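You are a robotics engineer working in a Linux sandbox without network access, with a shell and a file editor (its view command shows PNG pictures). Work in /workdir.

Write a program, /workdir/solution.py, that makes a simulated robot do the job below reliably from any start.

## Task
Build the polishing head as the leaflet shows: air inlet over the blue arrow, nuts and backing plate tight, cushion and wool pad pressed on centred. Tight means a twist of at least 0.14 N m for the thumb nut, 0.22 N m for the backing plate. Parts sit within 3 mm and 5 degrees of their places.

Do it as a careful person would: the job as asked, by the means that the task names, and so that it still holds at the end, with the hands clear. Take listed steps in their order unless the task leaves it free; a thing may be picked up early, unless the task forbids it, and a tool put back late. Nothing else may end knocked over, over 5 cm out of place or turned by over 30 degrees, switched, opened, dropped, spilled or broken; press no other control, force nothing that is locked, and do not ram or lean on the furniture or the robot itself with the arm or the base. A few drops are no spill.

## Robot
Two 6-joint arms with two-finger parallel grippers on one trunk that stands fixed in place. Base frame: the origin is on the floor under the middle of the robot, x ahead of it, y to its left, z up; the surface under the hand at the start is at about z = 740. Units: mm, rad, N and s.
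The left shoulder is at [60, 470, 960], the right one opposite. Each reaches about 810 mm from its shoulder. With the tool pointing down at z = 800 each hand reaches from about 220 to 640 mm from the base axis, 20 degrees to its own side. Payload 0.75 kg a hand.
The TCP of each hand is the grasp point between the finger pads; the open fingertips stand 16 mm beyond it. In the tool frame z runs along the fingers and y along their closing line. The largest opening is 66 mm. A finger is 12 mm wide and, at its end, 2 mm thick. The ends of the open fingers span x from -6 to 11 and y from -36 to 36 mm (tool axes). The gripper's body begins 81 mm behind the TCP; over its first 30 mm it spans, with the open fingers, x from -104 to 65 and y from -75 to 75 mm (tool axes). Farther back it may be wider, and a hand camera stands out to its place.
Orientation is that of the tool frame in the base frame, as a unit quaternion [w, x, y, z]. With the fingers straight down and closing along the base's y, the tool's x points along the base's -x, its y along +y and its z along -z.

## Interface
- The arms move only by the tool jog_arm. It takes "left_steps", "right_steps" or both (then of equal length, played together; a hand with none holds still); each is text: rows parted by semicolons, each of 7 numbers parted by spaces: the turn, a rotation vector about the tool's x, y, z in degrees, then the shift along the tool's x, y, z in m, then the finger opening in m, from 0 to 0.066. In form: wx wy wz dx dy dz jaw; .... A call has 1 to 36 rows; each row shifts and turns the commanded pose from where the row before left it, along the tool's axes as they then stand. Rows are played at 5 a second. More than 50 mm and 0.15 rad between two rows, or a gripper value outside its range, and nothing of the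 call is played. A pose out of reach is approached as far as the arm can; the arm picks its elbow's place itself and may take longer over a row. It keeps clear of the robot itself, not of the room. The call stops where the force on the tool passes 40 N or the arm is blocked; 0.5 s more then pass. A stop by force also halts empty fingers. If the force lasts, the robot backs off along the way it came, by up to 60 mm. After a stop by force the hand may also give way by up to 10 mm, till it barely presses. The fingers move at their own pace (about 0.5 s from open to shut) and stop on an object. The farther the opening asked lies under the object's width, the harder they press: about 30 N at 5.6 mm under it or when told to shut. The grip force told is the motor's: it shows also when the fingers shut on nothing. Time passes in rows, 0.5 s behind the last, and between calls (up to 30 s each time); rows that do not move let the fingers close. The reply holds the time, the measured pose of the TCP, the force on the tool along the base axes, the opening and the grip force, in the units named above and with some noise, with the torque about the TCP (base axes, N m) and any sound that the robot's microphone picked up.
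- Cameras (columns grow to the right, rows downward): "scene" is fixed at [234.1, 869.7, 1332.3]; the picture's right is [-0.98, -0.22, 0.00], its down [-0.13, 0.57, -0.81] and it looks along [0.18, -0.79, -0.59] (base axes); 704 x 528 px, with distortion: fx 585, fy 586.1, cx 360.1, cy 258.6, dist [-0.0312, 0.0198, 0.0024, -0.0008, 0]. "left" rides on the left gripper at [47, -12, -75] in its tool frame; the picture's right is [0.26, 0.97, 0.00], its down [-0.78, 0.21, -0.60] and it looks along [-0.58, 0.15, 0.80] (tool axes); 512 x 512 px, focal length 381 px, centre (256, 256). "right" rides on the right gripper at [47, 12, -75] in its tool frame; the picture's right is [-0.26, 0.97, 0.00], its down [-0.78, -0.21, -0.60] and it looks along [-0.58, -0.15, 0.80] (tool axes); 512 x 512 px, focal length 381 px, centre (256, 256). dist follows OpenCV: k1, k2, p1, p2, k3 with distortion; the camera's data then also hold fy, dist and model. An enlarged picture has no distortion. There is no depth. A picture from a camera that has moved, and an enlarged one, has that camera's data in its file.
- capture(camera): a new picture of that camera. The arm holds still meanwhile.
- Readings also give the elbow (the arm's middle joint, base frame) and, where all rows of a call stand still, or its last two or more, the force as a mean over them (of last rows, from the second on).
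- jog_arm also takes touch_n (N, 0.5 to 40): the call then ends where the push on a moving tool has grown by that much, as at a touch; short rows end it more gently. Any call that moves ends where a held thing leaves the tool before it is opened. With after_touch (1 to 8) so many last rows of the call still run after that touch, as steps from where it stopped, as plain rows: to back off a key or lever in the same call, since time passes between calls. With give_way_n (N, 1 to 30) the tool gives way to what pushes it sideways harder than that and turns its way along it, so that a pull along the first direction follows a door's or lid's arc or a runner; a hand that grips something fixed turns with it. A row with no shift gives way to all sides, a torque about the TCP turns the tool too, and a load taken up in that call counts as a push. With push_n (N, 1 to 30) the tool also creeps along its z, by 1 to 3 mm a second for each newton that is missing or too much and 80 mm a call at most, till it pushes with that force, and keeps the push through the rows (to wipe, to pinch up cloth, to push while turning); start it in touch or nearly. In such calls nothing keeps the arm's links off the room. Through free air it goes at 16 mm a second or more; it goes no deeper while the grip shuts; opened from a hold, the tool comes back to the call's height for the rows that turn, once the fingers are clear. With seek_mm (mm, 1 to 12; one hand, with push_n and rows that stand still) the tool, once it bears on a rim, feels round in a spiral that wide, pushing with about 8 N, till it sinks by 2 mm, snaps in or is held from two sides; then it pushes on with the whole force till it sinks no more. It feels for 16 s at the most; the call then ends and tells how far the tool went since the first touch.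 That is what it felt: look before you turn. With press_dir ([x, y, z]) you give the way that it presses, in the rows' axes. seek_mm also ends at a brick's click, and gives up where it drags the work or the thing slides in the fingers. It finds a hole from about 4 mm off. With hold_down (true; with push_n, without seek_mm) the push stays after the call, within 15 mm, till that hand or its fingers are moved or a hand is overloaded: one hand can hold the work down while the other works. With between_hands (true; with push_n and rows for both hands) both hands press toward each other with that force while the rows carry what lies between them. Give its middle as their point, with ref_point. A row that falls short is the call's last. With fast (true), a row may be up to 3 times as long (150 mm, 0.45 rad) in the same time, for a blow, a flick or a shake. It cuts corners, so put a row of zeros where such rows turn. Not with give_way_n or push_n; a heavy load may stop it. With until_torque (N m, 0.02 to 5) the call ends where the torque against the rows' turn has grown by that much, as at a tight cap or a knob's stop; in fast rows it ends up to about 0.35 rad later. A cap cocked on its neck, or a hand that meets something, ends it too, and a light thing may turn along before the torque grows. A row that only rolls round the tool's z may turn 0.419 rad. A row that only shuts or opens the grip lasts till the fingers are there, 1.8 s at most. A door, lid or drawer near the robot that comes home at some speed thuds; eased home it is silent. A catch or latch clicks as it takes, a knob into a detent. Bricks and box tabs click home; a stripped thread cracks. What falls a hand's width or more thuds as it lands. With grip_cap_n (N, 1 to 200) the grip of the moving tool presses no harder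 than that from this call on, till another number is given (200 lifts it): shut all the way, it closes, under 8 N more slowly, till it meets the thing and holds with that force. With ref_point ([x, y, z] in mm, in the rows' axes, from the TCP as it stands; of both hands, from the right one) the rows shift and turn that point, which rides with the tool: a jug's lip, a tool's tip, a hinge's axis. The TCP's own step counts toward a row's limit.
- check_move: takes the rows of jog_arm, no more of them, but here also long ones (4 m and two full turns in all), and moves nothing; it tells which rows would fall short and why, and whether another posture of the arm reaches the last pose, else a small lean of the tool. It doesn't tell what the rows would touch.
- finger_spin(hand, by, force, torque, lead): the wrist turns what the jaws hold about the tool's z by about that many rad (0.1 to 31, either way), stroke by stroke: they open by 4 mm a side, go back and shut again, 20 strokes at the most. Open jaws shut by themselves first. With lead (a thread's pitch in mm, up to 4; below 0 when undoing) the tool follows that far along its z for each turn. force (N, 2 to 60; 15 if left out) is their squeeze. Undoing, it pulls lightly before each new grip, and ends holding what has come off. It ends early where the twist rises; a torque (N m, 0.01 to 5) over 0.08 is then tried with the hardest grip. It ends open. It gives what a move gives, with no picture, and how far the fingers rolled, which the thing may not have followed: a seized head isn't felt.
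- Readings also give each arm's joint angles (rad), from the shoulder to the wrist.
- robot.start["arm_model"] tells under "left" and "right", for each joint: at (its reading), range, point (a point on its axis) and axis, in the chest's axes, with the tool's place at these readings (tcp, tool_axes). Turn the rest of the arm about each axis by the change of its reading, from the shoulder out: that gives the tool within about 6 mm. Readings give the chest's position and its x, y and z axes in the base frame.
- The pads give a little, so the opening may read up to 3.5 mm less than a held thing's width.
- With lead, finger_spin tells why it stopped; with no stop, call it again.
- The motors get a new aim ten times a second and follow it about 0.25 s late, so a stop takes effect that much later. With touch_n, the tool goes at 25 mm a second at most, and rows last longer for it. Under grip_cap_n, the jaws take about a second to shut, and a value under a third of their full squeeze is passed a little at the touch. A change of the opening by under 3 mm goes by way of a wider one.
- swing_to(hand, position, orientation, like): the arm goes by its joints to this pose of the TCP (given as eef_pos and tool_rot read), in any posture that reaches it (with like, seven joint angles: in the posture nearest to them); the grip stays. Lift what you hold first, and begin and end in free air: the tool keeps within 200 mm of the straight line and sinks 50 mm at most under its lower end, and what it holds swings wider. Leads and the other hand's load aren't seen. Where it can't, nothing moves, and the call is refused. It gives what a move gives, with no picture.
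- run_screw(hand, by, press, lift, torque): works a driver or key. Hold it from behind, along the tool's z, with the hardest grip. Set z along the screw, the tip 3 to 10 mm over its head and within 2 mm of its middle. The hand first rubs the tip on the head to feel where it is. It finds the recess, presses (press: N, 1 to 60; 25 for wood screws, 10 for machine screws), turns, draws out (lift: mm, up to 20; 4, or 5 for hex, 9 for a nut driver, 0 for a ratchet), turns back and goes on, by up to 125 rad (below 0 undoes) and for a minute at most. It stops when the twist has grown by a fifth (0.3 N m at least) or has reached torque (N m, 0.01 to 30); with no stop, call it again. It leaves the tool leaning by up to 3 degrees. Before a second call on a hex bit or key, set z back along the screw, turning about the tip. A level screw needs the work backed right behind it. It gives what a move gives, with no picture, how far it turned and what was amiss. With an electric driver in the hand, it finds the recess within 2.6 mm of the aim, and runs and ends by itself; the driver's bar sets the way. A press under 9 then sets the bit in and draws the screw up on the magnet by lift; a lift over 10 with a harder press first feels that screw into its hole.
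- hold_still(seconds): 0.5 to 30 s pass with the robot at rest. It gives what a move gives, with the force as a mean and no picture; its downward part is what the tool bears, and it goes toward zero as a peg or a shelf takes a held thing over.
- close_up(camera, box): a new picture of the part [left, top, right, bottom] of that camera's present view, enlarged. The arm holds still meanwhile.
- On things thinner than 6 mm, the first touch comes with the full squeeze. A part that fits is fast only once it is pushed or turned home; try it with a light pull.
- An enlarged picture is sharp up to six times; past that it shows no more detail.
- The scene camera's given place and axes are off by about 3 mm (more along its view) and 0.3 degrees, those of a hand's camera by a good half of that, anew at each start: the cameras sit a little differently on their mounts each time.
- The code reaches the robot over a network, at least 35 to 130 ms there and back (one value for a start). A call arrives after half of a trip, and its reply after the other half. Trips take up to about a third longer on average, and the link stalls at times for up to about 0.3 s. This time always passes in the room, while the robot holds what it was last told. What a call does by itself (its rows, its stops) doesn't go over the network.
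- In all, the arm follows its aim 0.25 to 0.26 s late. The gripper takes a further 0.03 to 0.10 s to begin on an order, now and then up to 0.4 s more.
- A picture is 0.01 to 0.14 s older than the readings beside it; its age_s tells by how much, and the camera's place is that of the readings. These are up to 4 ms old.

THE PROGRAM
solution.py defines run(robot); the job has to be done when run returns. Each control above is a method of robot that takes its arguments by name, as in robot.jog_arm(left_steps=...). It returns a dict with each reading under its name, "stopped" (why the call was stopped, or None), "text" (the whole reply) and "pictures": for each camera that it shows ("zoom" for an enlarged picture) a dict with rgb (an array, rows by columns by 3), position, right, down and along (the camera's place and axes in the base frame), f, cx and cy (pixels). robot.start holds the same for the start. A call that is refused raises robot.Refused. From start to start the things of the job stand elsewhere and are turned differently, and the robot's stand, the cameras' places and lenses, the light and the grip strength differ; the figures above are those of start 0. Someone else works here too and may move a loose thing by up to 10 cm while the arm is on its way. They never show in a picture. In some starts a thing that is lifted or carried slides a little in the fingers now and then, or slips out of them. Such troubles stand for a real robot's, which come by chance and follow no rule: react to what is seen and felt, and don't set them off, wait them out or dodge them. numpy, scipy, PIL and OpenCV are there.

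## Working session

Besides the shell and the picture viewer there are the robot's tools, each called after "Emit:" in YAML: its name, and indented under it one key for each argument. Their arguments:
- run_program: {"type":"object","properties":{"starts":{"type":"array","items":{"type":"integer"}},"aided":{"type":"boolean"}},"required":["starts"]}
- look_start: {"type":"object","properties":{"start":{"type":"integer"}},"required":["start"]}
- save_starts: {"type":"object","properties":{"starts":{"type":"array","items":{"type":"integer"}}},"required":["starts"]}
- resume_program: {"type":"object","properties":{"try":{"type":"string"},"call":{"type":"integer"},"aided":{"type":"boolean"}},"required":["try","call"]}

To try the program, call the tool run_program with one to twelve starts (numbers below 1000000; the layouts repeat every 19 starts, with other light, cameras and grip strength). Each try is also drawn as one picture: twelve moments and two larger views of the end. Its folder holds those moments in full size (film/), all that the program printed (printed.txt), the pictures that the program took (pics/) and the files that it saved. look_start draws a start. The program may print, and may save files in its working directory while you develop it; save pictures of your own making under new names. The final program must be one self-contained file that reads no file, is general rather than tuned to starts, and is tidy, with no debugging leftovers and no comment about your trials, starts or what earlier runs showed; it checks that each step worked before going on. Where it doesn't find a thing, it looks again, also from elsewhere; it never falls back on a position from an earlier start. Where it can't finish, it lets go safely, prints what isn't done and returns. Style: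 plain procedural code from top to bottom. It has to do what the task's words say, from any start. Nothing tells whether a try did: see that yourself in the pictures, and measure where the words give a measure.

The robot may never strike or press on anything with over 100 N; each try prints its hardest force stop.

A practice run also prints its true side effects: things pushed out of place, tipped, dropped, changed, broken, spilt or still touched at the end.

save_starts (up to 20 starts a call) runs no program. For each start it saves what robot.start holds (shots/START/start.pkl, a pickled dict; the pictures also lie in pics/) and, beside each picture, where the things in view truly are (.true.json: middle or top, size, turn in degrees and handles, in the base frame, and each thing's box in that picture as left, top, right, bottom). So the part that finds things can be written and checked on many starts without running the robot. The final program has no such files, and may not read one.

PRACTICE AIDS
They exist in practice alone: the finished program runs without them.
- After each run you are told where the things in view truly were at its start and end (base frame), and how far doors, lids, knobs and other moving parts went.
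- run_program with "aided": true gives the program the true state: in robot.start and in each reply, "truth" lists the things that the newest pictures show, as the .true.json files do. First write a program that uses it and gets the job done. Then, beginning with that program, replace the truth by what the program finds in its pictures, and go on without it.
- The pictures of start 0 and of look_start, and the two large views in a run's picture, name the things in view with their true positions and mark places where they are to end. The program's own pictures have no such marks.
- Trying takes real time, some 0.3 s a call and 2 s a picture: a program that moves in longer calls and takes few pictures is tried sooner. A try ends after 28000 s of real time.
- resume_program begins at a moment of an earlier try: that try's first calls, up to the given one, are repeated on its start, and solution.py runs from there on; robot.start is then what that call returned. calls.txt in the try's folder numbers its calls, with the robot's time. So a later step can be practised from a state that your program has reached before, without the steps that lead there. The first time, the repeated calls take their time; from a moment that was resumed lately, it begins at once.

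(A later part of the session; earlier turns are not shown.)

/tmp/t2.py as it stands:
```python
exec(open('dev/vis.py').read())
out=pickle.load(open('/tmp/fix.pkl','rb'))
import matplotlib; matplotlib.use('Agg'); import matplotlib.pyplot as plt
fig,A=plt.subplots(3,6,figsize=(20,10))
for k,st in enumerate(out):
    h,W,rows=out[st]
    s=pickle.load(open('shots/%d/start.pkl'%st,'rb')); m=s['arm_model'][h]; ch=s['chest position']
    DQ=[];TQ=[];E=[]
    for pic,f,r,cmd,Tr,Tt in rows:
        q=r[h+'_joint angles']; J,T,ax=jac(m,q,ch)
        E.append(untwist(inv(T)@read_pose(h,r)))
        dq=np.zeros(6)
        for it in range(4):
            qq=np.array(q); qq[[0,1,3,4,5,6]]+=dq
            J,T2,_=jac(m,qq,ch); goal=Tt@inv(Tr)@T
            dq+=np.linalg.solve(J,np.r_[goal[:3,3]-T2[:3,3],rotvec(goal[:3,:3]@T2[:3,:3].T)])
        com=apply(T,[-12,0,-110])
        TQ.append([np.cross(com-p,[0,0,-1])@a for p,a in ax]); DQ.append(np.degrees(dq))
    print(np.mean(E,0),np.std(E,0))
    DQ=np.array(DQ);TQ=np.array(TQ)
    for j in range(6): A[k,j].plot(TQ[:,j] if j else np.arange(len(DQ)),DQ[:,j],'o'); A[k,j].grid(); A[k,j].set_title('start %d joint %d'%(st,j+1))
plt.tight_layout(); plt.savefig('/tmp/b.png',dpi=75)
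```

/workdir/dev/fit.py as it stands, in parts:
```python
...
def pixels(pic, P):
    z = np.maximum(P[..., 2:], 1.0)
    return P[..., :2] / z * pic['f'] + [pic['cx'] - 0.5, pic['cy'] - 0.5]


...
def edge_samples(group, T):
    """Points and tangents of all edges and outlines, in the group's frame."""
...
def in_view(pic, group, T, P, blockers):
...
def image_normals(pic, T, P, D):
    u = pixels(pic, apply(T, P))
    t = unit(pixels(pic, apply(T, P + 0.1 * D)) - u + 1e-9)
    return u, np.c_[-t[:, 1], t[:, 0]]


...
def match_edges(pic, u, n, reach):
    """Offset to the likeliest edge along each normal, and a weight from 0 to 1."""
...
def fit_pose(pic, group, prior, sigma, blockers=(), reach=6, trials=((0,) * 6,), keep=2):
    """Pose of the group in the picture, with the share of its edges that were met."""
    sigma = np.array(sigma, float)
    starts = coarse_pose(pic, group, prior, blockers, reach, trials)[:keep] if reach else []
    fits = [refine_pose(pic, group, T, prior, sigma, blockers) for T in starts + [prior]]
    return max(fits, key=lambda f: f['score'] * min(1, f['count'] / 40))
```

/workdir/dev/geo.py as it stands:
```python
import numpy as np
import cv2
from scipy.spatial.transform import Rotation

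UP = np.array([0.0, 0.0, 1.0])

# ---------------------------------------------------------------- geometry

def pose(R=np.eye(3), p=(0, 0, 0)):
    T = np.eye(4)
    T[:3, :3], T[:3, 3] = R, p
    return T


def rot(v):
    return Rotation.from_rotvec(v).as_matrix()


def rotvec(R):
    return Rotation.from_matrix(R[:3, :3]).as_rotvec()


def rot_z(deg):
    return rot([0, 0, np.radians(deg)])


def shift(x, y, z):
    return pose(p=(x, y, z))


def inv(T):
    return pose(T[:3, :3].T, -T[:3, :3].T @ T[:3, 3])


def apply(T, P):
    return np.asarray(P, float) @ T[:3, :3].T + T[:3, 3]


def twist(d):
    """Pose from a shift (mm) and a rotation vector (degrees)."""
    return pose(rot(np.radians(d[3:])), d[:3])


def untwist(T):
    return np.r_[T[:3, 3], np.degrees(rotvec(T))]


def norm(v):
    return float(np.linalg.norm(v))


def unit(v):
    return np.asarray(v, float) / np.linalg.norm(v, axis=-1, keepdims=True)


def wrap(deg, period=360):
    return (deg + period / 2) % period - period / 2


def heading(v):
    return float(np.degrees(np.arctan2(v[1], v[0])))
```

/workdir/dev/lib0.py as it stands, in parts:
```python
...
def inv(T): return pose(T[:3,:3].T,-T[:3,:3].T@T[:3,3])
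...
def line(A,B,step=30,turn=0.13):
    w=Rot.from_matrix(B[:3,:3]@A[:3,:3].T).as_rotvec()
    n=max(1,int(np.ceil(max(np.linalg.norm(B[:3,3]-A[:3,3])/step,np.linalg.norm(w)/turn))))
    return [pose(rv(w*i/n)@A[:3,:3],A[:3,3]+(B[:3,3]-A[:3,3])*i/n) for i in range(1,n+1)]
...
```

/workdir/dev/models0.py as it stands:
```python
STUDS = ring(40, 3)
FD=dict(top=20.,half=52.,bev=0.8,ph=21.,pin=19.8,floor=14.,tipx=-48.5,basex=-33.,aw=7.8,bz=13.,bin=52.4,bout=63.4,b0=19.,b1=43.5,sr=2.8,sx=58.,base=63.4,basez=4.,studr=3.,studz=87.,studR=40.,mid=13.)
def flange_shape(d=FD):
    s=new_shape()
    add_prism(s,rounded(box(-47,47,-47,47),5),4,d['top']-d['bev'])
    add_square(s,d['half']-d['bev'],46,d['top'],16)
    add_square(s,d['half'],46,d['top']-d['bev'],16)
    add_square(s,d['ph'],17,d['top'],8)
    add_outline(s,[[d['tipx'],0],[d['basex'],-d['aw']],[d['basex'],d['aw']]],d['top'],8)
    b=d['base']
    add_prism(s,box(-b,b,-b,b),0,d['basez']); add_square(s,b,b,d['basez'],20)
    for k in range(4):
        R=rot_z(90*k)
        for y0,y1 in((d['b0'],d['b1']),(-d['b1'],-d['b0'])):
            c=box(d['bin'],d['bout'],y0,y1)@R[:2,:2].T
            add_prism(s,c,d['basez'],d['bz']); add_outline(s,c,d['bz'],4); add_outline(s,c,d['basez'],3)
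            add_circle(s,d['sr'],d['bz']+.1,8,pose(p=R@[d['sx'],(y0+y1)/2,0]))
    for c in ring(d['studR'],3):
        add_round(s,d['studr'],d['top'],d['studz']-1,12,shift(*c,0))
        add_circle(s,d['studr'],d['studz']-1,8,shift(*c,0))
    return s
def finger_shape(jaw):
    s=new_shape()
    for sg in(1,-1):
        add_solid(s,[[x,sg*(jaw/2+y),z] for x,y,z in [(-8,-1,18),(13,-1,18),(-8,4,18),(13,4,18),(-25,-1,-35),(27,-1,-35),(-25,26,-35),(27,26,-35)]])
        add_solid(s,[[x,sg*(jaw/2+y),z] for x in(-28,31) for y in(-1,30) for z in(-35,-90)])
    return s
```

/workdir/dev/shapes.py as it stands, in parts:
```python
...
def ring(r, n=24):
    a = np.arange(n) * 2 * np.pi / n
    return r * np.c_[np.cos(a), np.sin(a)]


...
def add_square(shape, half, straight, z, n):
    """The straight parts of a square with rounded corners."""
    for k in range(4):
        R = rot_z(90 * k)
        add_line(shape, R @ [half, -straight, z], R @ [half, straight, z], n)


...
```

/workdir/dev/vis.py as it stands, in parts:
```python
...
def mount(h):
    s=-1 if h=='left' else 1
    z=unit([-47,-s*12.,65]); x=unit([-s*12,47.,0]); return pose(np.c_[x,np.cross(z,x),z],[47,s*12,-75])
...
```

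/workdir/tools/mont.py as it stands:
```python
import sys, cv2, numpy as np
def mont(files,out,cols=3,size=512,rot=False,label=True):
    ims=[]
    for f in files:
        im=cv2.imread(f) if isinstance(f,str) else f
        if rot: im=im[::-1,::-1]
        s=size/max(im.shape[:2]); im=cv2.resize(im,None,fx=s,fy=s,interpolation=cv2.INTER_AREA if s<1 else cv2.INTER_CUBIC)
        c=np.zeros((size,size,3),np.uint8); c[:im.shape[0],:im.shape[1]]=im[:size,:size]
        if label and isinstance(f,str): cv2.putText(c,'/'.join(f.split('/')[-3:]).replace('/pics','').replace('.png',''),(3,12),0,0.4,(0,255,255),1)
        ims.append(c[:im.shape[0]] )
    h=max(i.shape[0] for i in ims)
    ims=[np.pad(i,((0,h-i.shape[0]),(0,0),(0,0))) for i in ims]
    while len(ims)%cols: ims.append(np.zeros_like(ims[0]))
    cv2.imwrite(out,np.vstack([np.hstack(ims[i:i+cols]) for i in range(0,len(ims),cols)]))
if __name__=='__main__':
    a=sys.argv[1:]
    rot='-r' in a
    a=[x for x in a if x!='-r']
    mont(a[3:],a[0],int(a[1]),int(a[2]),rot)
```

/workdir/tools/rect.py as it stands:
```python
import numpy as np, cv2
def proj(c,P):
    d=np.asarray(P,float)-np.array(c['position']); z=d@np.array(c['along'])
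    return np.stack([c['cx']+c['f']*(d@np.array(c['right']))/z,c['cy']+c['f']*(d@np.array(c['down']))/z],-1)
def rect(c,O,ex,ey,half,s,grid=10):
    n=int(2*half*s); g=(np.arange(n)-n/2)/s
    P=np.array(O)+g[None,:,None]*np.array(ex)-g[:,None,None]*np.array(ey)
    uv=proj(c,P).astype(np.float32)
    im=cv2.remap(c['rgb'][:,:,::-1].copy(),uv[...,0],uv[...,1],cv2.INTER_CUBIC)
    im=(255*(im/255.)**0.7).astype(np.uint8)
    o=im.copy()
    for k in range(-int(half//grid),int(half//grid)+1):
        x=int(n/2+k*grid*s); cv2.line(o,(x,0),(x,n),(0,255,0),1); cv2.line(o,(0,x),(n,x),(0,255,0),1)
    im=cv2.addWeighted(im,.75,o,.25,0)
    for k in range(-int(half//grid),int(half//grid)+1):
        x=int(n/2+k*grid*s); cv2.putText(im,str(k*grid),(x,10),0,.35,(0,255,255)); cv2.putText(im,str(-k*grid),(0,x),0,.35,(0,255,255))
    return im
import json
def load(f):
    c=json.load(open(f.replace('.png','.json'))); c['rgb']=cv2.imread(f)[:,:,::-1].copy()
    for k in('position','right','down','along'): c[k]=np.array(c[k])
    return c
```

View /tmp/a.png

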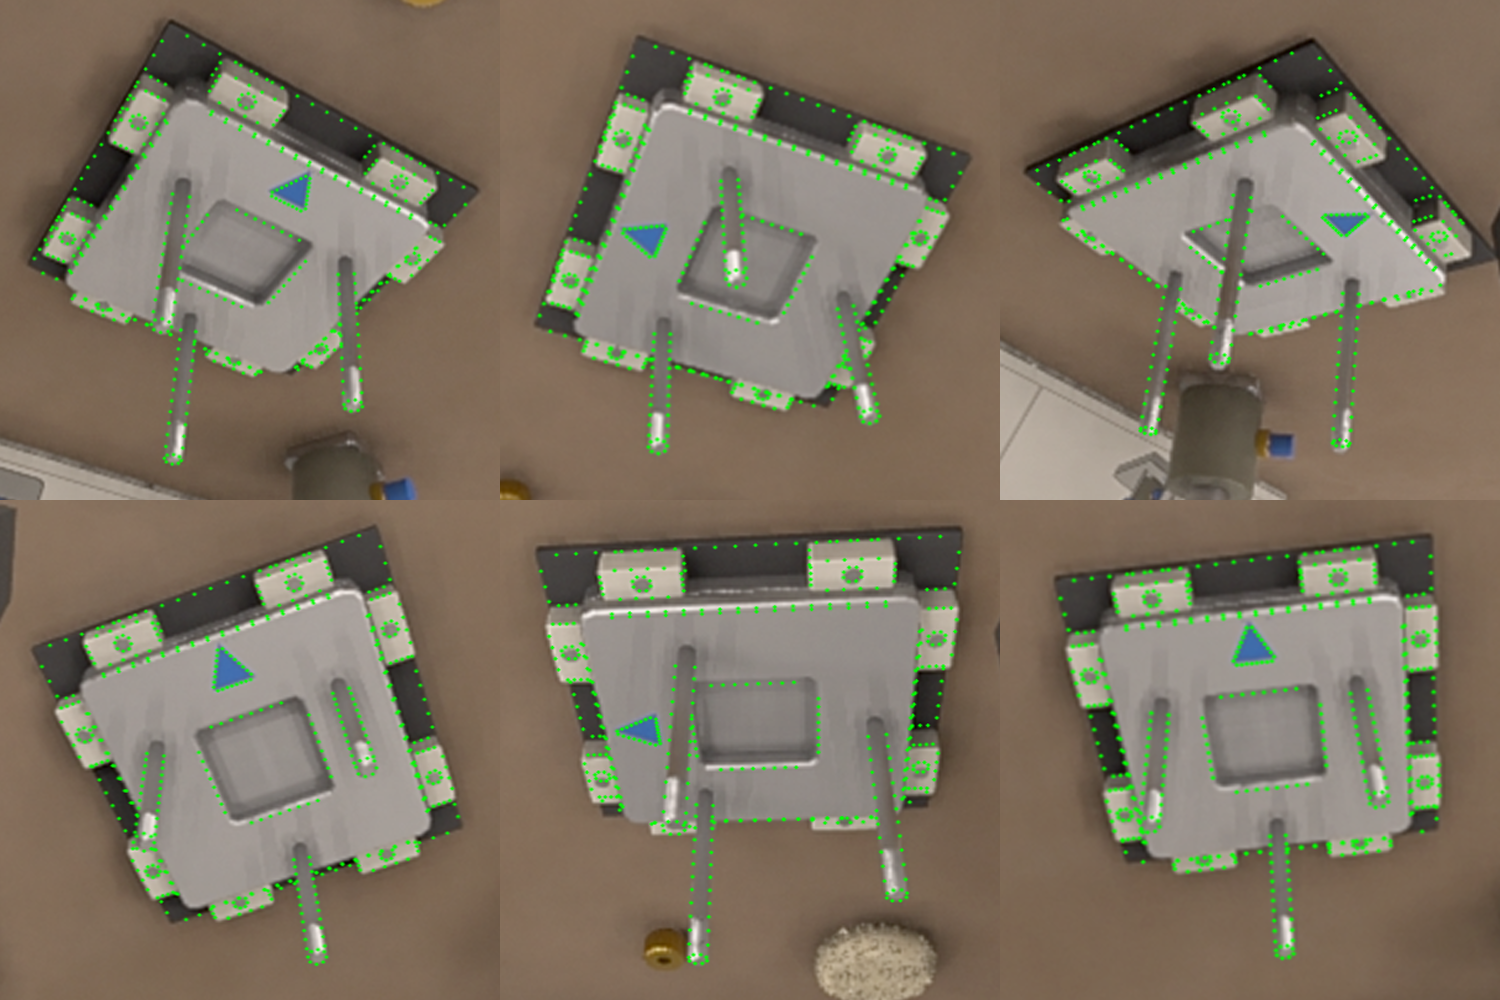

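View /tmp/b.png

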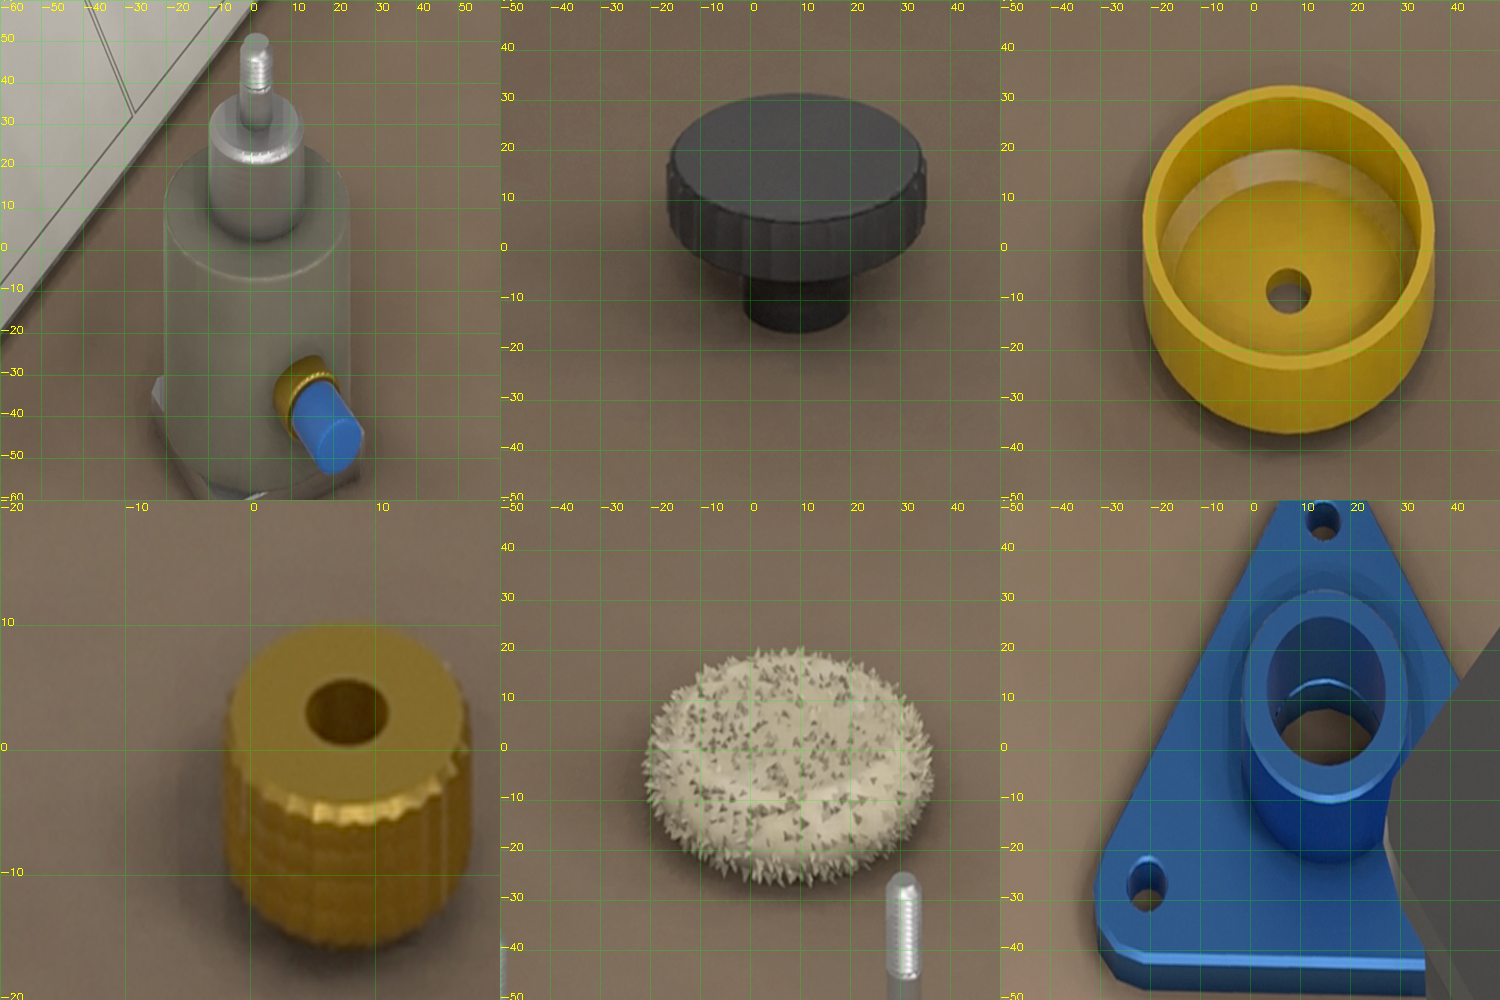

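```bash
cd /workdir; rm -f /tmp/a.png /tmp/b.png; cat >> dev/vis.py <<'E'
def plot(xs,ys,title='',w=300,h=240,line=False):
    im=np.full((h,w,3),255,np.uint8); xs=[np.array(x,float) for x in xs]; ys=[np.array(y,float) for y in ys]
    X=np.concatenate(xs);Y=np.concatenate(ys); x0,x1,y0,y1=X.min(),X.max()+1e-9,Y.min(),Y.max()+1e-9
    f=lambda x,y:(int(35+(x-x0)/(x1-x0)*(w-45)),int(h-20-(y-y0)/(y1-y0)*(h-40)))
    if x0<0<x1: cv2.line(im,f(0,y0),f(0,y1),(200,200,200))
    if y0<0<y1: cv2.line(im,f(x0,0),f(x1,0),(200,200,200))
    for x,y,c in zip(xs,ys,[(200,0,0),(0,140,0),(0,0,220),(0,0,0),(200,0,200),(0,160,220)]):
        for i,(a,b) in enumerate(zip(x,y)):
            cv2.circle(im,f(a,b),2,c,-1)
            if line and i: cv2.line(im,f(a,b),f(x[i-1],y[i-1]),c)
    for t,p in((title,(50,12)),('%.4g'%y1,(0,24)),('%.4g'%y0,(0,h-20)),('%.4g'%x0,(30,h-5)),('%.4g'%x1,(w-45,h-5))): cv2.putText(im,t,p,0,.38,(0,0,0))
    return im
def grid(ims,cols,out):
    ims=list(ims)
    while len(ims)%cols: ims.append(ims[0]*0)
    cv2.imwrite(out,np.vstack([np.hstack(ims[i:i+cols]) for i in range(0,len(ims),cols)]))
def adjust(maker,d,free,views,reaches=(3,3,2,2,1.5,1.5),sig=None):
    """views: list of [pic,T,blockers(,prior,sigma)]; fits the dims in free and the poses."""
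    d=dict(d); d0=dict(d)
    for reach in reaches:
        G=[(maker(d),np.eye(4))]; Gs=[[(maker({**d,k:d[k]+.01}),np.eye(4))] for k in free]
        H=np.eye(len(free))*.3; g=-.3*np.array([d[k]-d0[k] for k in free]); keep=[]
        for v in views:
            pic,T,bl=v[:3]; P,D=edge_samples(G,T); ok=in_view(pic,G,T,P,bl); P,D=P[ok],D[ok]
            z=max(1,pic['f']/norm(T[:3,3])/4)
            u,n=image_normals(pic,T,P,D); off,w=match_edges(pic,u,n,reach*z)
            w=w/(1+(off/(reach*z/3))**2)/z**2
            A=np.stack([((pixels(pic,apply(T@twist(e),P))-u)*n).sum(1)/.01 for e in np.eye(6)*.01],1)
            B=np.stack([((pixels(pic,apply(T,edge_samples(g2,T)[0][ok]))-u)*n).sum(1)/.01 for g2 in Gs],1)
            AA=A.T@(w[:,None]*A)+np.eye(6)*1e-3; a=A.T@(w*off)
            if len(v)>3: AA+=np.diag(1/np.array(v[4],float)**2); a-=untwist(inv(v[3])@T)/np.array(v[4],float)**2
            AB=A.T@(w[:,None]*B); Ai=np.linalg.inv(AA)
            H+=B.T@(w[:,None]*B)-AB.T@Ai@AB; g+=B.T@(w*off)-AB.T@Ai@a; keep.append((Ai,a,AB))
        x=np.linalg.solve(H,g)
        for k,e in zip(free,x): d[k]+=e
        for v,(Ai,a,AB) in zip(views,keep): v[1]=v[1]@twist(Ai@(a-AB@x))
    print({k:round(float(d[k]),2) for k in free}); return d
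E
python3 - <<'E'
s=open('dev/models0.py').read()
s=s.replace("add_square(s,b,b,d['basez'],20)","add_square(s,b,b,d['basez'],14); add_square(s,b,b,d['base0'],14)").replace("mid=13.","base0=0.").replace("base=63.4","base=64.4")
open('dev/models0.py','w').write(s)
E
cat > /tmp/t3.py <<'E'
exec(open('dev/vis.py').read())
out=pickle.load(open('/tmp/fix.pkl','rb'))
V=[[r[0],r[1]['pose'],[(finger_shape(66),inv(mount(out[st][0])))]] for st in out for r in out[st][2]]
d=adjust(flange_shape,FD,[k for k in FD if k not in('studR','basez','pin','floor')],V,(3,3,2,2,2,2,1.5,1.5))
i=0
for st in out:
    h,W,rows=out[st]
    for k,r in enumerate(rows):
        rows[k]=(None,)+r[1:5]+(W@inv(V[i][1])@inv(mount(h)),); i+=1
pickle.dump(out,open('/tmp/fix2.pkl','wb'))
E
python3 /tmp/t3.py
python3 - <<'E'
s=open('/tmp/t2.py').read()
s=s.replace('fix.pkl','fix2.pkl').replace("import matplotlib; matplotlib.use('Agg'); import matplotlib.pyplot as plt\nfig,A=plt.subplots(3,6,figsize=(20,10))","ims=[]")
s=s.replace("A[k,j].plot(TQ[:,j] if j else np.arange(len(DQ)),DQ[:,j],'o'); A[k,j].grid(); A[k,j].set_title('start %d joint %d'%(st,j+1))","ims.append(plot([TQ[:,j] if j else np.arange(len(DQ))],[DQ[:,j]],'start %d joint %d'%(st,j+1),270,230))").replace("plt.tight_layout(); plt.savefig('/tmp/b.png',dpi=75)","grid(ims,6,'/tmp/b.png')")
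open('/tmp/t2.py','w').write(s)
E
python3 /tmp/t2.py
```

```text
{'top': 16.96, 'half': 52.11, 'bev': 0.03, 'ph': 20.79, 'tipx': -48.34, 'basex': -33.08, 'aw': 7.5, 'bz': 13.5, 'bin': 53.28, 'bout': 64.1, 'b0': 18.85, 'b1': 44.15, 'sr': 2.52, 'sx': 58.24, 'base': 64.55, 'studr': 2.89, 'studz': 86.24, 'base0': -0.29}
[-0.03 -0.21 -0.13  0.01  0.    0.01] [0.23 0.27 0.31 0.06 0.07 0.08]
[ 0.08 -0.02 -0.05  0.01  0.01 -0.  ] [0.36 0.26 0.41 0.08 0.06 0.07]
[ 0.04  0.02  0.17 -0.01  0.   -0.  ] [0.28 0.26 0.37 0.06 0.06 0.06]
```

View /tmp/b.png

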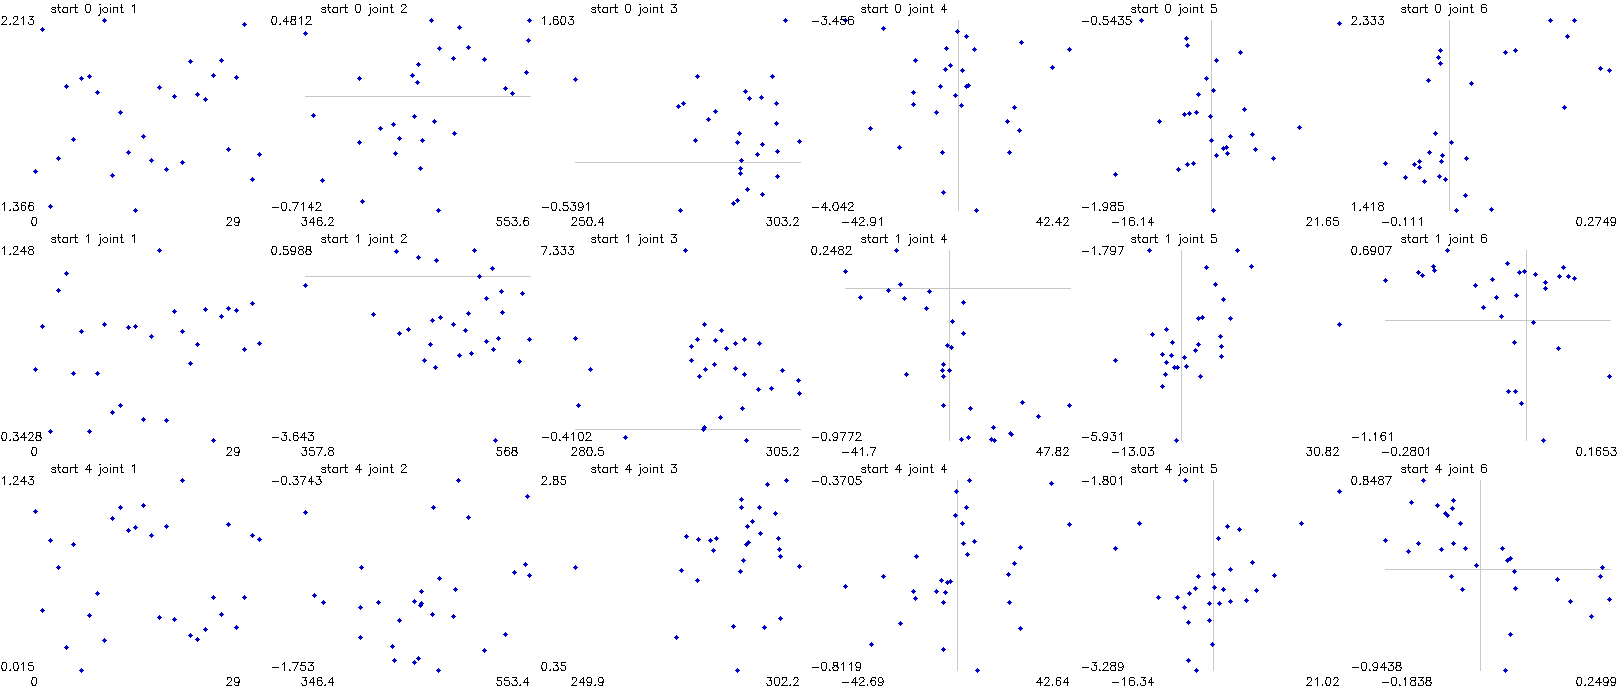

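```bash
cd /workdir; cat > /tmp/t4.py <<'E'
exec(open('dev/vis.py').read())
from scipy.optimize import least_squares
out=pickle.load(open('/tmp/fix2.pkl','rb'))
ims=[]
for k,st in enumerate(out):
    h,W,rows=out[st]
    s=pickle.load(open('shots/%d/start.pkl'%st,'rb')); m=s['arm_model'][h]; ch=s['chest position']
    Q=np.array([r[2][h+'_joint angles'] for r in rows]); I=[0,1,3,4,5,6]
    dirs=np.sign(np.diff(np.vstack([s[h+'_joint angles'],Q]),axis=0))[:,I]
    pre=[]
    for q,r in zip(Q,rows):
        J,T,ax=jac(m,q,ch); com=apply(T,[-12,0,-110]); pre.append((T,np.array([np.cross(com-p,[0,0,-1])@a for p,a in ax])))
    def res(x,use,raw=False):
        x=x*use; o=[]
        for i,(q,r) in enumerate(zip(Q,rows)):
            T,tq=pre[i]; qq=q.copy(); qq[I]+=np.radians(x[:6]+x[12:18]*dirs[i]+x[18:24]*tq/[1,500,300,30,30,1e3])
            P=fk(m,qq,ch)@inv(T)@r[4]@twist(x[6:12]); P=twist(np.r_[x[24:27],0,0,0])@P
            e=untwist(inv(P)@r[5]); o.append(e)
        o=np.array(o)
        return o if raw else np.r_[(o*[1,1,1,5,5,5]).ravel(),x/np.r_[[3]*6,[2]*3,[.3]*3,[1]*6,[1]*6,[1]*3]]
    for name,sl in(('offs',[(0,6)]),('+eye',[(0,12)]),('+dir',[(0,18)]),('+grav',[(0,24)]),('+base',[(0,27)])):
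        use=np.zeros(27)
        for a,b in sl: use[a:b]=1
        x=least_squares(res,np.zeros(27),args=(use,),max_nfev=8).x
        print(st,name,res(x,use,True).std(0),x[:sl[0][1]] if name in('+eye','+grav') else '')
E
python3 /tmp/t4.py
```

```text
0 offs [0.6  0.91 0.65 0.15 0.1  0.09] 
0 +eye [0.36 0.54 0.75 0.13 0.12 0.07] [ 1.67 -0.15  0.28 -3.6  -1.03  1.7  -1.93 -0.93  1.48 -0.19 -0.1  -0.01]
0 +dir [0.37 0.5  0.57 0.12 0.12 0.07] 
0 +grav [0.35 0.48 0.4  0.12 0.11 0.06] [ 1.68 -0.68 -0.2  -3.63 -1.01  1.73 -2.06 -1.04  1.79 -0.13 -0.12 -0.01 -0.01  0.   -0.03 -0.01  0.01  0.   -0.    0.51  0.53  0.08  0.13  0.  ]
0 +base [0.33 0.41 0.4  0.1  0.11 0.06] 
1 offs [1.67 1.98 0.92 0.17 0.12 0.23] 
1 +eye [0.93 1.51 1.07 0.12 0.12 0.1 ] [ 0.59 -0.73  1.01 -0.39 -2.29 -0.05  0.14  2.89  5.09  0.26 -0.39  0.01]
1 +dir [0.84 1.42 1.02 0.13 0.12 0.1 ] 
1 +grav [0.68 1.3  0.67 0.16 0.14 0.06] [ 0.59 -1.71  0.32 -0.41 -2.24 -0.04 -0.39  2.81  5.55  0.24 -0.48  0.01  0.03 -0.03 -0.06  0.   -0.    0.05  0.    0.88  0.77  0.22  0.01  0.  ]
1 +base [0.37 0.64 0.54 0.09 0.12 0.05] 
4 offs [1.14 1.38 1.   0.09 0.09 0.19] 
4 +eye [0.63 1.09 1.   0.08 0.1  0.12] [ 0.61 -0.96  1.17 -0.6  -2.11  0.1   3.08 -1.41  1.6   0.04 -0.   -0.  ]
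4 +dir [0.58 0.91 0.86 0.09 0.1  0.11] 
4 +grav [0.51 0.83 0.63 0.1  0.09 0.09] [ 0.62 -1.72  0.82 -0.65 -1.99  0.14  2.67 -1.57  2.4   0.11 -0.07  0.    0.02 -0.01 -0.03  0.    0.01  0.04 -0.    0.72  0.36  0.24  0.04  0.  ]
4 +base [0.38 0.51 0.51 0.06 0.08 0.07] 
```

```bash
cd /workdir
python3 - <<'E'
s=open('dev/models0.py').read()
import re
s=re.sub(r"FD=dict\(.*\)","FD=dict(top=17.,half=52.,bev=0.6,ph=20.8,tipx=-48.3,basex=-33.1,aw=7.5,bz=13.5,bin=53.,bout=64.1,b0=18.9,b1=44.1,sr=2.6,sx=58.3,base=64.5,basez=4.,studr=2.9,studz=86.5,studR=40.,base0=0.)",s)
open('dev/models0.py','w').write(s)
E
cat > dev/arm.py <<'E'

# ---------------------------------------------------------------- arm model
# Poses are true ones in the base frame unless they are called "read".
# The error terms are: 6 joint offsets (degrees), a twist of the tool,
# 3 sags under the arm's weight, and a shift of the shoulder.

ERROR_MEAN = np.r_[np.zeros(12), 0.7, 0.55, 0.15, np.zeros(3)]
ERROR_SIGMA = np.r_[[2.5] * 6, [2.5] * 3, [0.3] * 3, 0.3, 0.3, 0.1, 6, 6, 3]
JOINTS = [0, 1, 3, 4, 5, 6]
HANDS = ('left', 'right')
world = {}
arms = {}


def forward(hand, q):
    """Tool pose by the arm model, with each joint's point and axis."""
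    arm, T, joints = arms[hand], shift(*world['chest']), []
    for point, axis, angle in zip(arm['points'], arm['axes'], q - arm['at']):
        joints.append((apply(T, point), T[:3, :3] @ axis))
        R = cv2.Rodrigues(axis * angle)[0]
        T = T @ pose(R, point - R @ point)
    return T @ arm['tool'], np.array(joints)


def jacobian(T, joints):
    return np.c_[np.cross(joints[:, 1], T[:3, 3] - joints[:, 0]), joints[:, 1]].T


def inverse(hand, goal, q):
    for _ in range(30):
        T, joints = forward(hand, q)
        miss = np.r_[goal[:3, 3] - T[:3, 3], 200 * rotvec(goal[:3, :3] @ T[:3, :3].T)]
        if norm(miss) < 0.01:
            break
        J = jacobian(T, joints) * np.c_[[1, 1, 1, 200, 200, 200]]
        step = np.linalg.solve(J.T @ J + 4 * np.eye(6), J.T @ miss)
        q = q + step * min(1, 0.3 / np.abs(step).max())
        q[2] = max(q[2], arms[hand]['straight'] + 0.05)
    return q


def joint_errors(T, joints, error):
    levers = (np.cross(apply(T, [-12, 0, -110]) - joints[:, 0], -UP) * joints[:, 1]).sum(axis=1)
    return np.radians(error[:6] + np.r_[0, error[12:15] / [500, 300, 30], 0, 0] * levers)


def true_from_read(hand, read, q, error):
    T, joints = forward(hand, q)
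    bent = forward(hand, q + joint_errors(T, joints, error))[0]
    return shift(*error[15:]) @ bent @ inv(T) @ read @ twist(error[6:12])


def joints_for(hand, goal, q):
    """The joint readings at which the tool truly is at goal."""
    error = arms[hand]['error']
    q = inverse(hand, shift(*-error[15:]) @ goal @ inv(twist(error[6:12])), q)
    return q - joint_errors(*forward(hand, q), error)


def reading(name, hand):
    return world['reply'][hand + '_' + name]


def read_pose(hand):
    w, x, y, z = reading('tool_rot', hand)
    return pose(Rotation.from_quat([x, y, z, w]).as_matrix(), reading('eef_pos', hand))


def read_joints(hand):
    return inverse(hand, read_pose(hand), np.array(reading('joint angles', hand))[JOINTS])


def tool_pose(hand):
    return true_from_read(hand, read_pose(hand), read_joints(hand), arms[hand]['error'])


def camera_pose(hand):
    return tool_pose(hand) @ arms[hand]['eye']


def picture_pose(pic):
    U, _, V = np.linalg.svd(np.c_[pic['right'], pic['down'], pic['along']])
    return pose(U @ V, pic['position'])


def set_up(robot):
    world.update(robot=robot, reply=robot.start, chest=np.array(robot.start['chest position']))
    for hand, side in zip(HANDS, (1, -1)):
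        model = robot.start['arm_model'][hand]
        points, at = np.array(model['point'])[JOINTS], np.array(model['at'])[JOINTS]
        U, _, V = np.linalg.svd(np.array(model['tool_axes']).T)
        bend = np.arccos(unit(points[2] - points[1]) @ unit(points[4] - points[2]))
        arms[hand] = {'points': points, 'axes': unit(np.array(model['axis'])[JOINTS]), 'at': at,
                      'tool': pose(U @ V, model['tcp']), 'straight': at[2] - bend, 'side': side,
                      'shoulder': points[1] + world['chest'], 'error': ERROR_MEAN.copy(),
                      'jaw': 66.0, 'views': [], 'held': None}
        arms[hand]['eye'] = inv(read_pose(hand)) @ picture_pose(robot.start['pictures'][hand])
        arms[hand]['aim'] = read_joints(hand)


def tool_at(p, azimuth, tilt):
    """Tool pose with level fingers that lean by tilt towards the azimuth."""
    return pose(rot_z(azimuth) @ rot([0, np.pi - np.radians(tilt), 0]), p)


def outward(hand, p):
    return heading(np.asarray(p)[:2] - arms[hand]['shoulder'][:2])


def stretch(hand, T):
    """Distance from the shoulder to the wrist."""
    return norm(apply(T, [0, 0, -200]) - arms[hand]['shoulder'])


# ---------------------------------------------------------------- moving

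def call(name, **arguments):
    reply = getattr(world['robot'], name)(**arguments)
    if 'left_eef_pos' in reply:
        world['reply'] = reply
    return reply


def play(hand, path, jaw=None, **options):
    """Send the aim through these joint angles; tells why it was stopped, if it was."""
    arm = arms[hand]
    arm['jaw'] = arm['jaw'] if jaw is None else float(np.clip(jaw, 0, 66))
    for first in range(0, len(path), 36):
        rows = []
        for q in path[first:first + 36]:
            step = untwist(inv(forward(hand, arm['aim'])[0]) @ forward(hand, q)[0])
            rows.append(' '.join('%.6f' % v for v in (*step[3:], *step[:3] / 1000, arm['jaw'] / 1000)))
            arm['aim'] = q
        stopped = call('jog_arm', **{hand + '_steps': ';'.join(rows)}, **options)['stopped']
        if stopped:
            arm['aim'] = read_joints(hand)
            return stopped
    return None


def between(A, B, step):
    turn = rotvec(B[:3, :3] @ A[:3, :3].T)
    n = int(max(norm(B[:3, 3] - A[:3, 3]) / step, norm(turn) / min(0.12, step / 150))) + 1
    return [pose(rot(turn * k / n) @ A[:3, :3], A[:3, 3] + (B[:3, 3] - A[:3, 3]) * k / n)
            for k in range(1, n + 1)]


def aimed_pose(hand):
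    q = arms[hand]['aim']
    return true_from_read(hand, forward(hand, q)[0], q, arms[hand]['error'])


def joint_path(hand, poses):
    path = [arms[hand]['aim']]
    for T in poses:
        path.append(joints_for(hand, T, path[-1]))
    return path[1:]


def move(hand, goal, jaw=None, step=30, **options):
    return play(hand, joint_path(hand, between(aimed_pose(hand), goal, step)), jaw, **options)


def picture(hand):
    return call('capture', camera=hand)['pictures'][hand]


def enlarged(camera, pic, P, pad=12, least=86):
    """A close-up round the points P (camera frame), given a plain picture's data."""
    u = pixels(pic, P)
    h, w = pic['rgb'].shape[:2]
    low, high = np.clip(u.min(axis=0) - pad, 0, [w, h]), np.clip(u.max(axis=0) + pad, 0, [w, h])
    size = np.clip(((high - low) / [w, h]).max(), least / 512, 1) * np.array([w, h])
    corner = np.clip((low + high - size) / 2, 0, [w, h] - size)
    return call('close_up', camera=camera, box=[int(v) for v in (*corner, *(corner + size))])['pictures']['zoom']


# ---------------------------------------------------------------- calibration

def calibrate(hand):
    """Fit the arm's error terms to all its views of the mounting flange."""
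    arm = arms[hand]

    def misses(error):
        out = [(error - ERROR_MEAN) / ERROR_SIGMA]
        for read, q, seen in arm['views']:
            out.append(untwist(inv(true_from_read(hand, read, q, error)) @ seen) / ([0.7] * 3 + [0.15] * 3))
        return np.concatenate(out)

    arm['error'] = least_squares(misses, arm['error'], loss='soft_l1', f_scale=2.0, max_nfev=12).x
E
cat > dev/head0.py <<'E'
from scipy.optimize import least_squares
from scipy.spatial import ConvexHull
import pickle
np.set_printoptions(precision=2,suppress=True,linewidth=200)
E
cat > dev/e3.py <<'E'
DATA=[]
def truth_pose(t):
    p=np.array([*t['centre'][:2],740.]); a=0
    if t['name']=='air motor': a=t['yaw']-90; p-=rot_z(a)@[8.5,0,0]
    if t['name']=='clamp flange': a=t['yaw']+90; p-=rot_z(a)@[10,0,0]
    return pose(rot_z(a),p)
def view_pose(hand,p,az,tilt,d):
    T=tool_at([0,0,0],az,tilt); C=T@arms[hand]['eye']
    T[:3,3]=p-C[:3,3]-C[:3,:3]@unit([0,-.15,1])*d
    return T
def calib(h,W):
    G=[(flange_shape(),np.eye(4))]
    for daz,tilt,d in((0,10,330),(-50,0,300),(-60,25,260),(0,25,260),(60,25,260),(50,0,300),(0,-10,250),(0,0,230)):
        T=view_pose(h,apply(W,[0,0,30]),outward(h,W[:3,3])+daz,tilt,d); T[2,3]=max(T[2,3],885)
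        if stretch(h,T)>592: continue
        move(h,T); call('hold_still',seconds=0.5); pic=picture(h); first=len(arms[h]['views'])<1
        bl=[(finger_shape(66),inv(arms[h]['eye']))]
        f=fit_pose(pic,G,inv(camera_pose(h))@W,[50,50,50,8,8,8],bl,reach=40 if first else 15,trials=[(0,0,z,0,0,a) for a in(-6,-3,0,3,6) for z in(-10,10)] if first else [(0,)*6],keep=3)
        z=enlarged(h,pic,apply(f['pose'],[[x,y,z] for x in(-65,65) for y in(-65,65) for z in(0,60)]),0)
        f=fit_pose(z,G,f['pose'],[50,50,50,8,8,8],bl,reach=0)
        seen=W@inv(f['pose'])@inv(arms[h]['eye'])
        print('%.2f'%f['score'],untwist(inv(tool_pose(h))@seen))
        DATA.append(('flange',z,f['pose'],h,arms[h]['eye'])); arms[h]['views'].append((read_pose(h),read_joints(h),seen)); calibrate(h)
    print(arms[h]['error'])
def run(robot):
    set_up(robot)
    TR=robot.start['truth']
    F=[t for t in TR if t['name']=='mounting flange'][0]['centre']; W=shift(F[0],F[1],740)
    h='left' if F[1]>0 else 'right'; o='right' if h=='left' else 'left'
    move(o,tool_at([250,arms[o]['side']*650,1020],arms[o]['side']*40,0))
    calib(h,W)
    seen=set()
    for t in TR:
        if t['name'] in seen or t['name'] in('leaflet','mounting flange'): continue
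        P=truth_pose(t); c=apply(P,[0,0,t['size'][2]/2]); n=0
        for daz,tilt,d in((0,0,170),(-70,0,170),(-60,25,190),(0,30,190),(60,25,190),(70,0,170),(0,-15,170),(0,12,150)):
            T=view_pose(h,c,outward(h,c)+daz,tilt,d+(40 if t['name']=='air motor' else 0)); 
            while T[2,3]<870: T[:3,3]+=5*unit(apply(T@arms[h]['eye'],[0,0,0])-c)
            if stretch(h,T)>592 or stretch(h,T)<200 or T[0,3]>560: continue
            move(h,T); call('hold_still',seconds=0.5); pic=picture(h); A=inv(camera_pose(h))@P; r=t['size'][0]/2+4
            z=enlarged(h,pic,apply(A,[[x,y,z] for x,y in ring(r*1.25,8) for z in(0,t['size'][2])]),0)
            DATA.append((t['name'],z,A,h,arms[h]['eye'])); n+=1
        if n: seen.add(t['name'])
    move(h,tool_at([400,arms[h]['side']*250,900],outward(h,[400,arms[h]['side']*250]),10))
    for jaw in(66,50,35,20,8):
        play(h,[arms[h]['aim']]*4,jaw); DATA.append(('finger',picture(h),reading('grip_width',h),h,arms[h]['eye']))
    for d in DATA:
        for k in('features','oriented','cell'): d[1].pop(k,None)
    pickle.dump(DATA,open('data.pkl','wb'))
E
cd dev; cat geo.py head0.py shapes.py fit.py models0.py arm.py e3.py > ../solution.py
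```

```text
(no output)
```

Emit:
run_program:
  starts: [15,2]
  aided: true

```text
start 15: the program ran to its end; ended at 182 s after 212 calls; force stops 0; side effects: none; picture: runs/006_start15/film.png
truly, at the start (base frame, mm): air motor middle [481.0, 286.0, 788.0], turned 107.0 degrees; clamp flange middle [507.0, 424.0, 749.0], turned 8.0 degrees; splash guard middle [339.0, 175.0, 748.0], turned -178.0 degrees; thumb nut middle [396.0, 3.0, 747.0], turned 110.0 degrees; thumb nut middle [396.0, -44.0, 747.0], turned -150.0 degrees; thumb nut middle [608.0, 238.0, 747.0], turned 170.0 degrees; backing plate middle [376.0, 77.0, 755.0], turned 143.0 degrees; foam cushion middle [616.0, 159.0, 746.0], turned -70.0 degrees; small wool pad middle [515.0, -151.0, 749.0], turned -75.0 degrees; mounting flange middle [490.0, 120.0, 786.0], turned -90.0 degrees
truly, at the end (base frame, mm): air motor middle [481.0, 286.0, 788.0], turned 107.0 degrees; clamp flange middle [507.0, 424.0, 749.0], turned 8.0 degrees; splash guard middle [339.0, 175.0, 748.0], turned -178.0 degrees; thumb nut middle [396.0, 3.0, 747.0], turned 110.0 degrees; thumb nut middle [396.0, -44.0, 747.0], turned -150.0 degrees; thumb nut middle [608.0, 238.0, 747.0], turned 170.0 degrees; backing plate middle [376.0, 77.0, 755.0], turned 143.0 degrees; foam cushion middle [616.0, 159.0, 746.0], turned -70.0 degrees; small wool pad middle [515.0, -151.0, 749.0], turned -75.0 degrees; mounting flange middle [490.0, 120.0, 786.0], turned -90.0 degrees; leaflet middle [781.0, 83.0, 873.0], turned -92.0 degrees
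0.59 [-2.61  0.67 -6.38  2.46 -1.12 -3.76]
0.59 [-1.97 -0.72 -0.97  0.29  0.05 -0.14]
0.57 [-2.45  0.72 -0.15  0.41  0.3  -0.12]
0.56 [-0.7   0.5   1.28 -0.24  0.34  0.13]
0.57 [ 2.19  1.36  0.44  0.08 -0.54 -0.15]
0.66 [-0.15 -0.35  0.13  0.11 -0.06  0.03]
0.65 [ 0.24  0.1   0.13  0.06 -0.19 -0.03]
0.63 [-0.07 -0.04  0.19  0.02 -0.05 -0.11]
[-0.77 -0.92 -0.08  2.43  0.18  1.93 -1.12  1.66  2.44  0.29 -0.29 -0.03  0.52  0.53  0.1   1.14  0.59  0.69]

start 2: the program ran to its end; ended at 170 s after 184 calls; force stops 0; side effects: none; picture: runs/006_start2/film.png
truly, at the start (base frame, mm): air motor middle [491.0, -222.0, 788.0], turned -45.0 degrees; clamp flange middle [638.0, 165.0, 749.0], turned -54.0 degrees; splash guard middle [454.0, 194.0, 748.0], turned -96.0 degrees; thumb nut middle [588.0, -179.0, 747.0], turned -146.0 degrees; thumb nut middle [487.0, 77.0, 747.0], turned -175.0 degrees; thumb nut middle [350.0, -42.0, 747.0], turned 170.0 degrees; backing plate middle [381.0, -124.0, 755.0], turned 25.0 degrees; foam cushion middle [281.0, -135.0, 746.0], turned -95.0 degrees; small wool pad middle [393.0, -380.0, 749.0], turned 90.0 degrees; mounting flange middle [490.0, -80.0, 786.0], turned -90.0 degrees; leaflet middle [776.0, -164.0, 873.0], turned -86.0 degrees
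truly, at the end (base frame, mm): air motor middle [491.0, -222.0, 788.0], turned -45.0 degrees; clamp flange middle [638.0, 165.0, 749.0], turned -54.0 degrees; splash guard middle [454.0, 194.0, 748.0], turned -96.0 degrees; thumb nut middle [588.0, -179.0, 747.0], turned -146.0 degrees; thumb nut middle [487.0, 77.0, 747.0], turned -175.0 degrees; thumb nut middle [350.0, -42.0, 747.0], turned 170.0 degrees; backing plate middle [381.0, -124.0, 755.0], turned 25.0 degrees; foam cushion middle [281.0, -135.0, 746.0], turned -95.0 degrees; small wool pad middle [393.0, -380.0, 749.0], turned 90.0 degrees; mounting flange middle [490.0, -80.0, 786.0], turned -90.0 degrees; leaflet middle [776.0, -164.0, 873.0], turned -86.0 degrees
0.61 [ -3.96   5.49 -11.49  -0.14  -3.8    1.63]
0.66 [ 1.84 -0.11  0.65  0.04 -0.09  0.2 ]
0.58 [ 0.55  0.67  0.17  0.2   0.1  -0.05]
0.60 [ 0.97 -0.13  1.31 -0.06  0.17 -0.1 ]
0.60 [ 1.41  0.25 -0.91  0.15 -0.13  0.18]
0.64 [-0.29 -0.19  0.37 -0.03 -0.22 -0.06]
0.66 [-0.23 -0.49  0.1  -0.14 -0.04 -0.11]
[ 0.35 -0.83 -0.17 -0.32 -2.27  2.1   2.24 -0.28 -1.01 -0.05 -0.12  0.03  0.41  0.46  0.17 -5.51 -0.61 -0.28]
```

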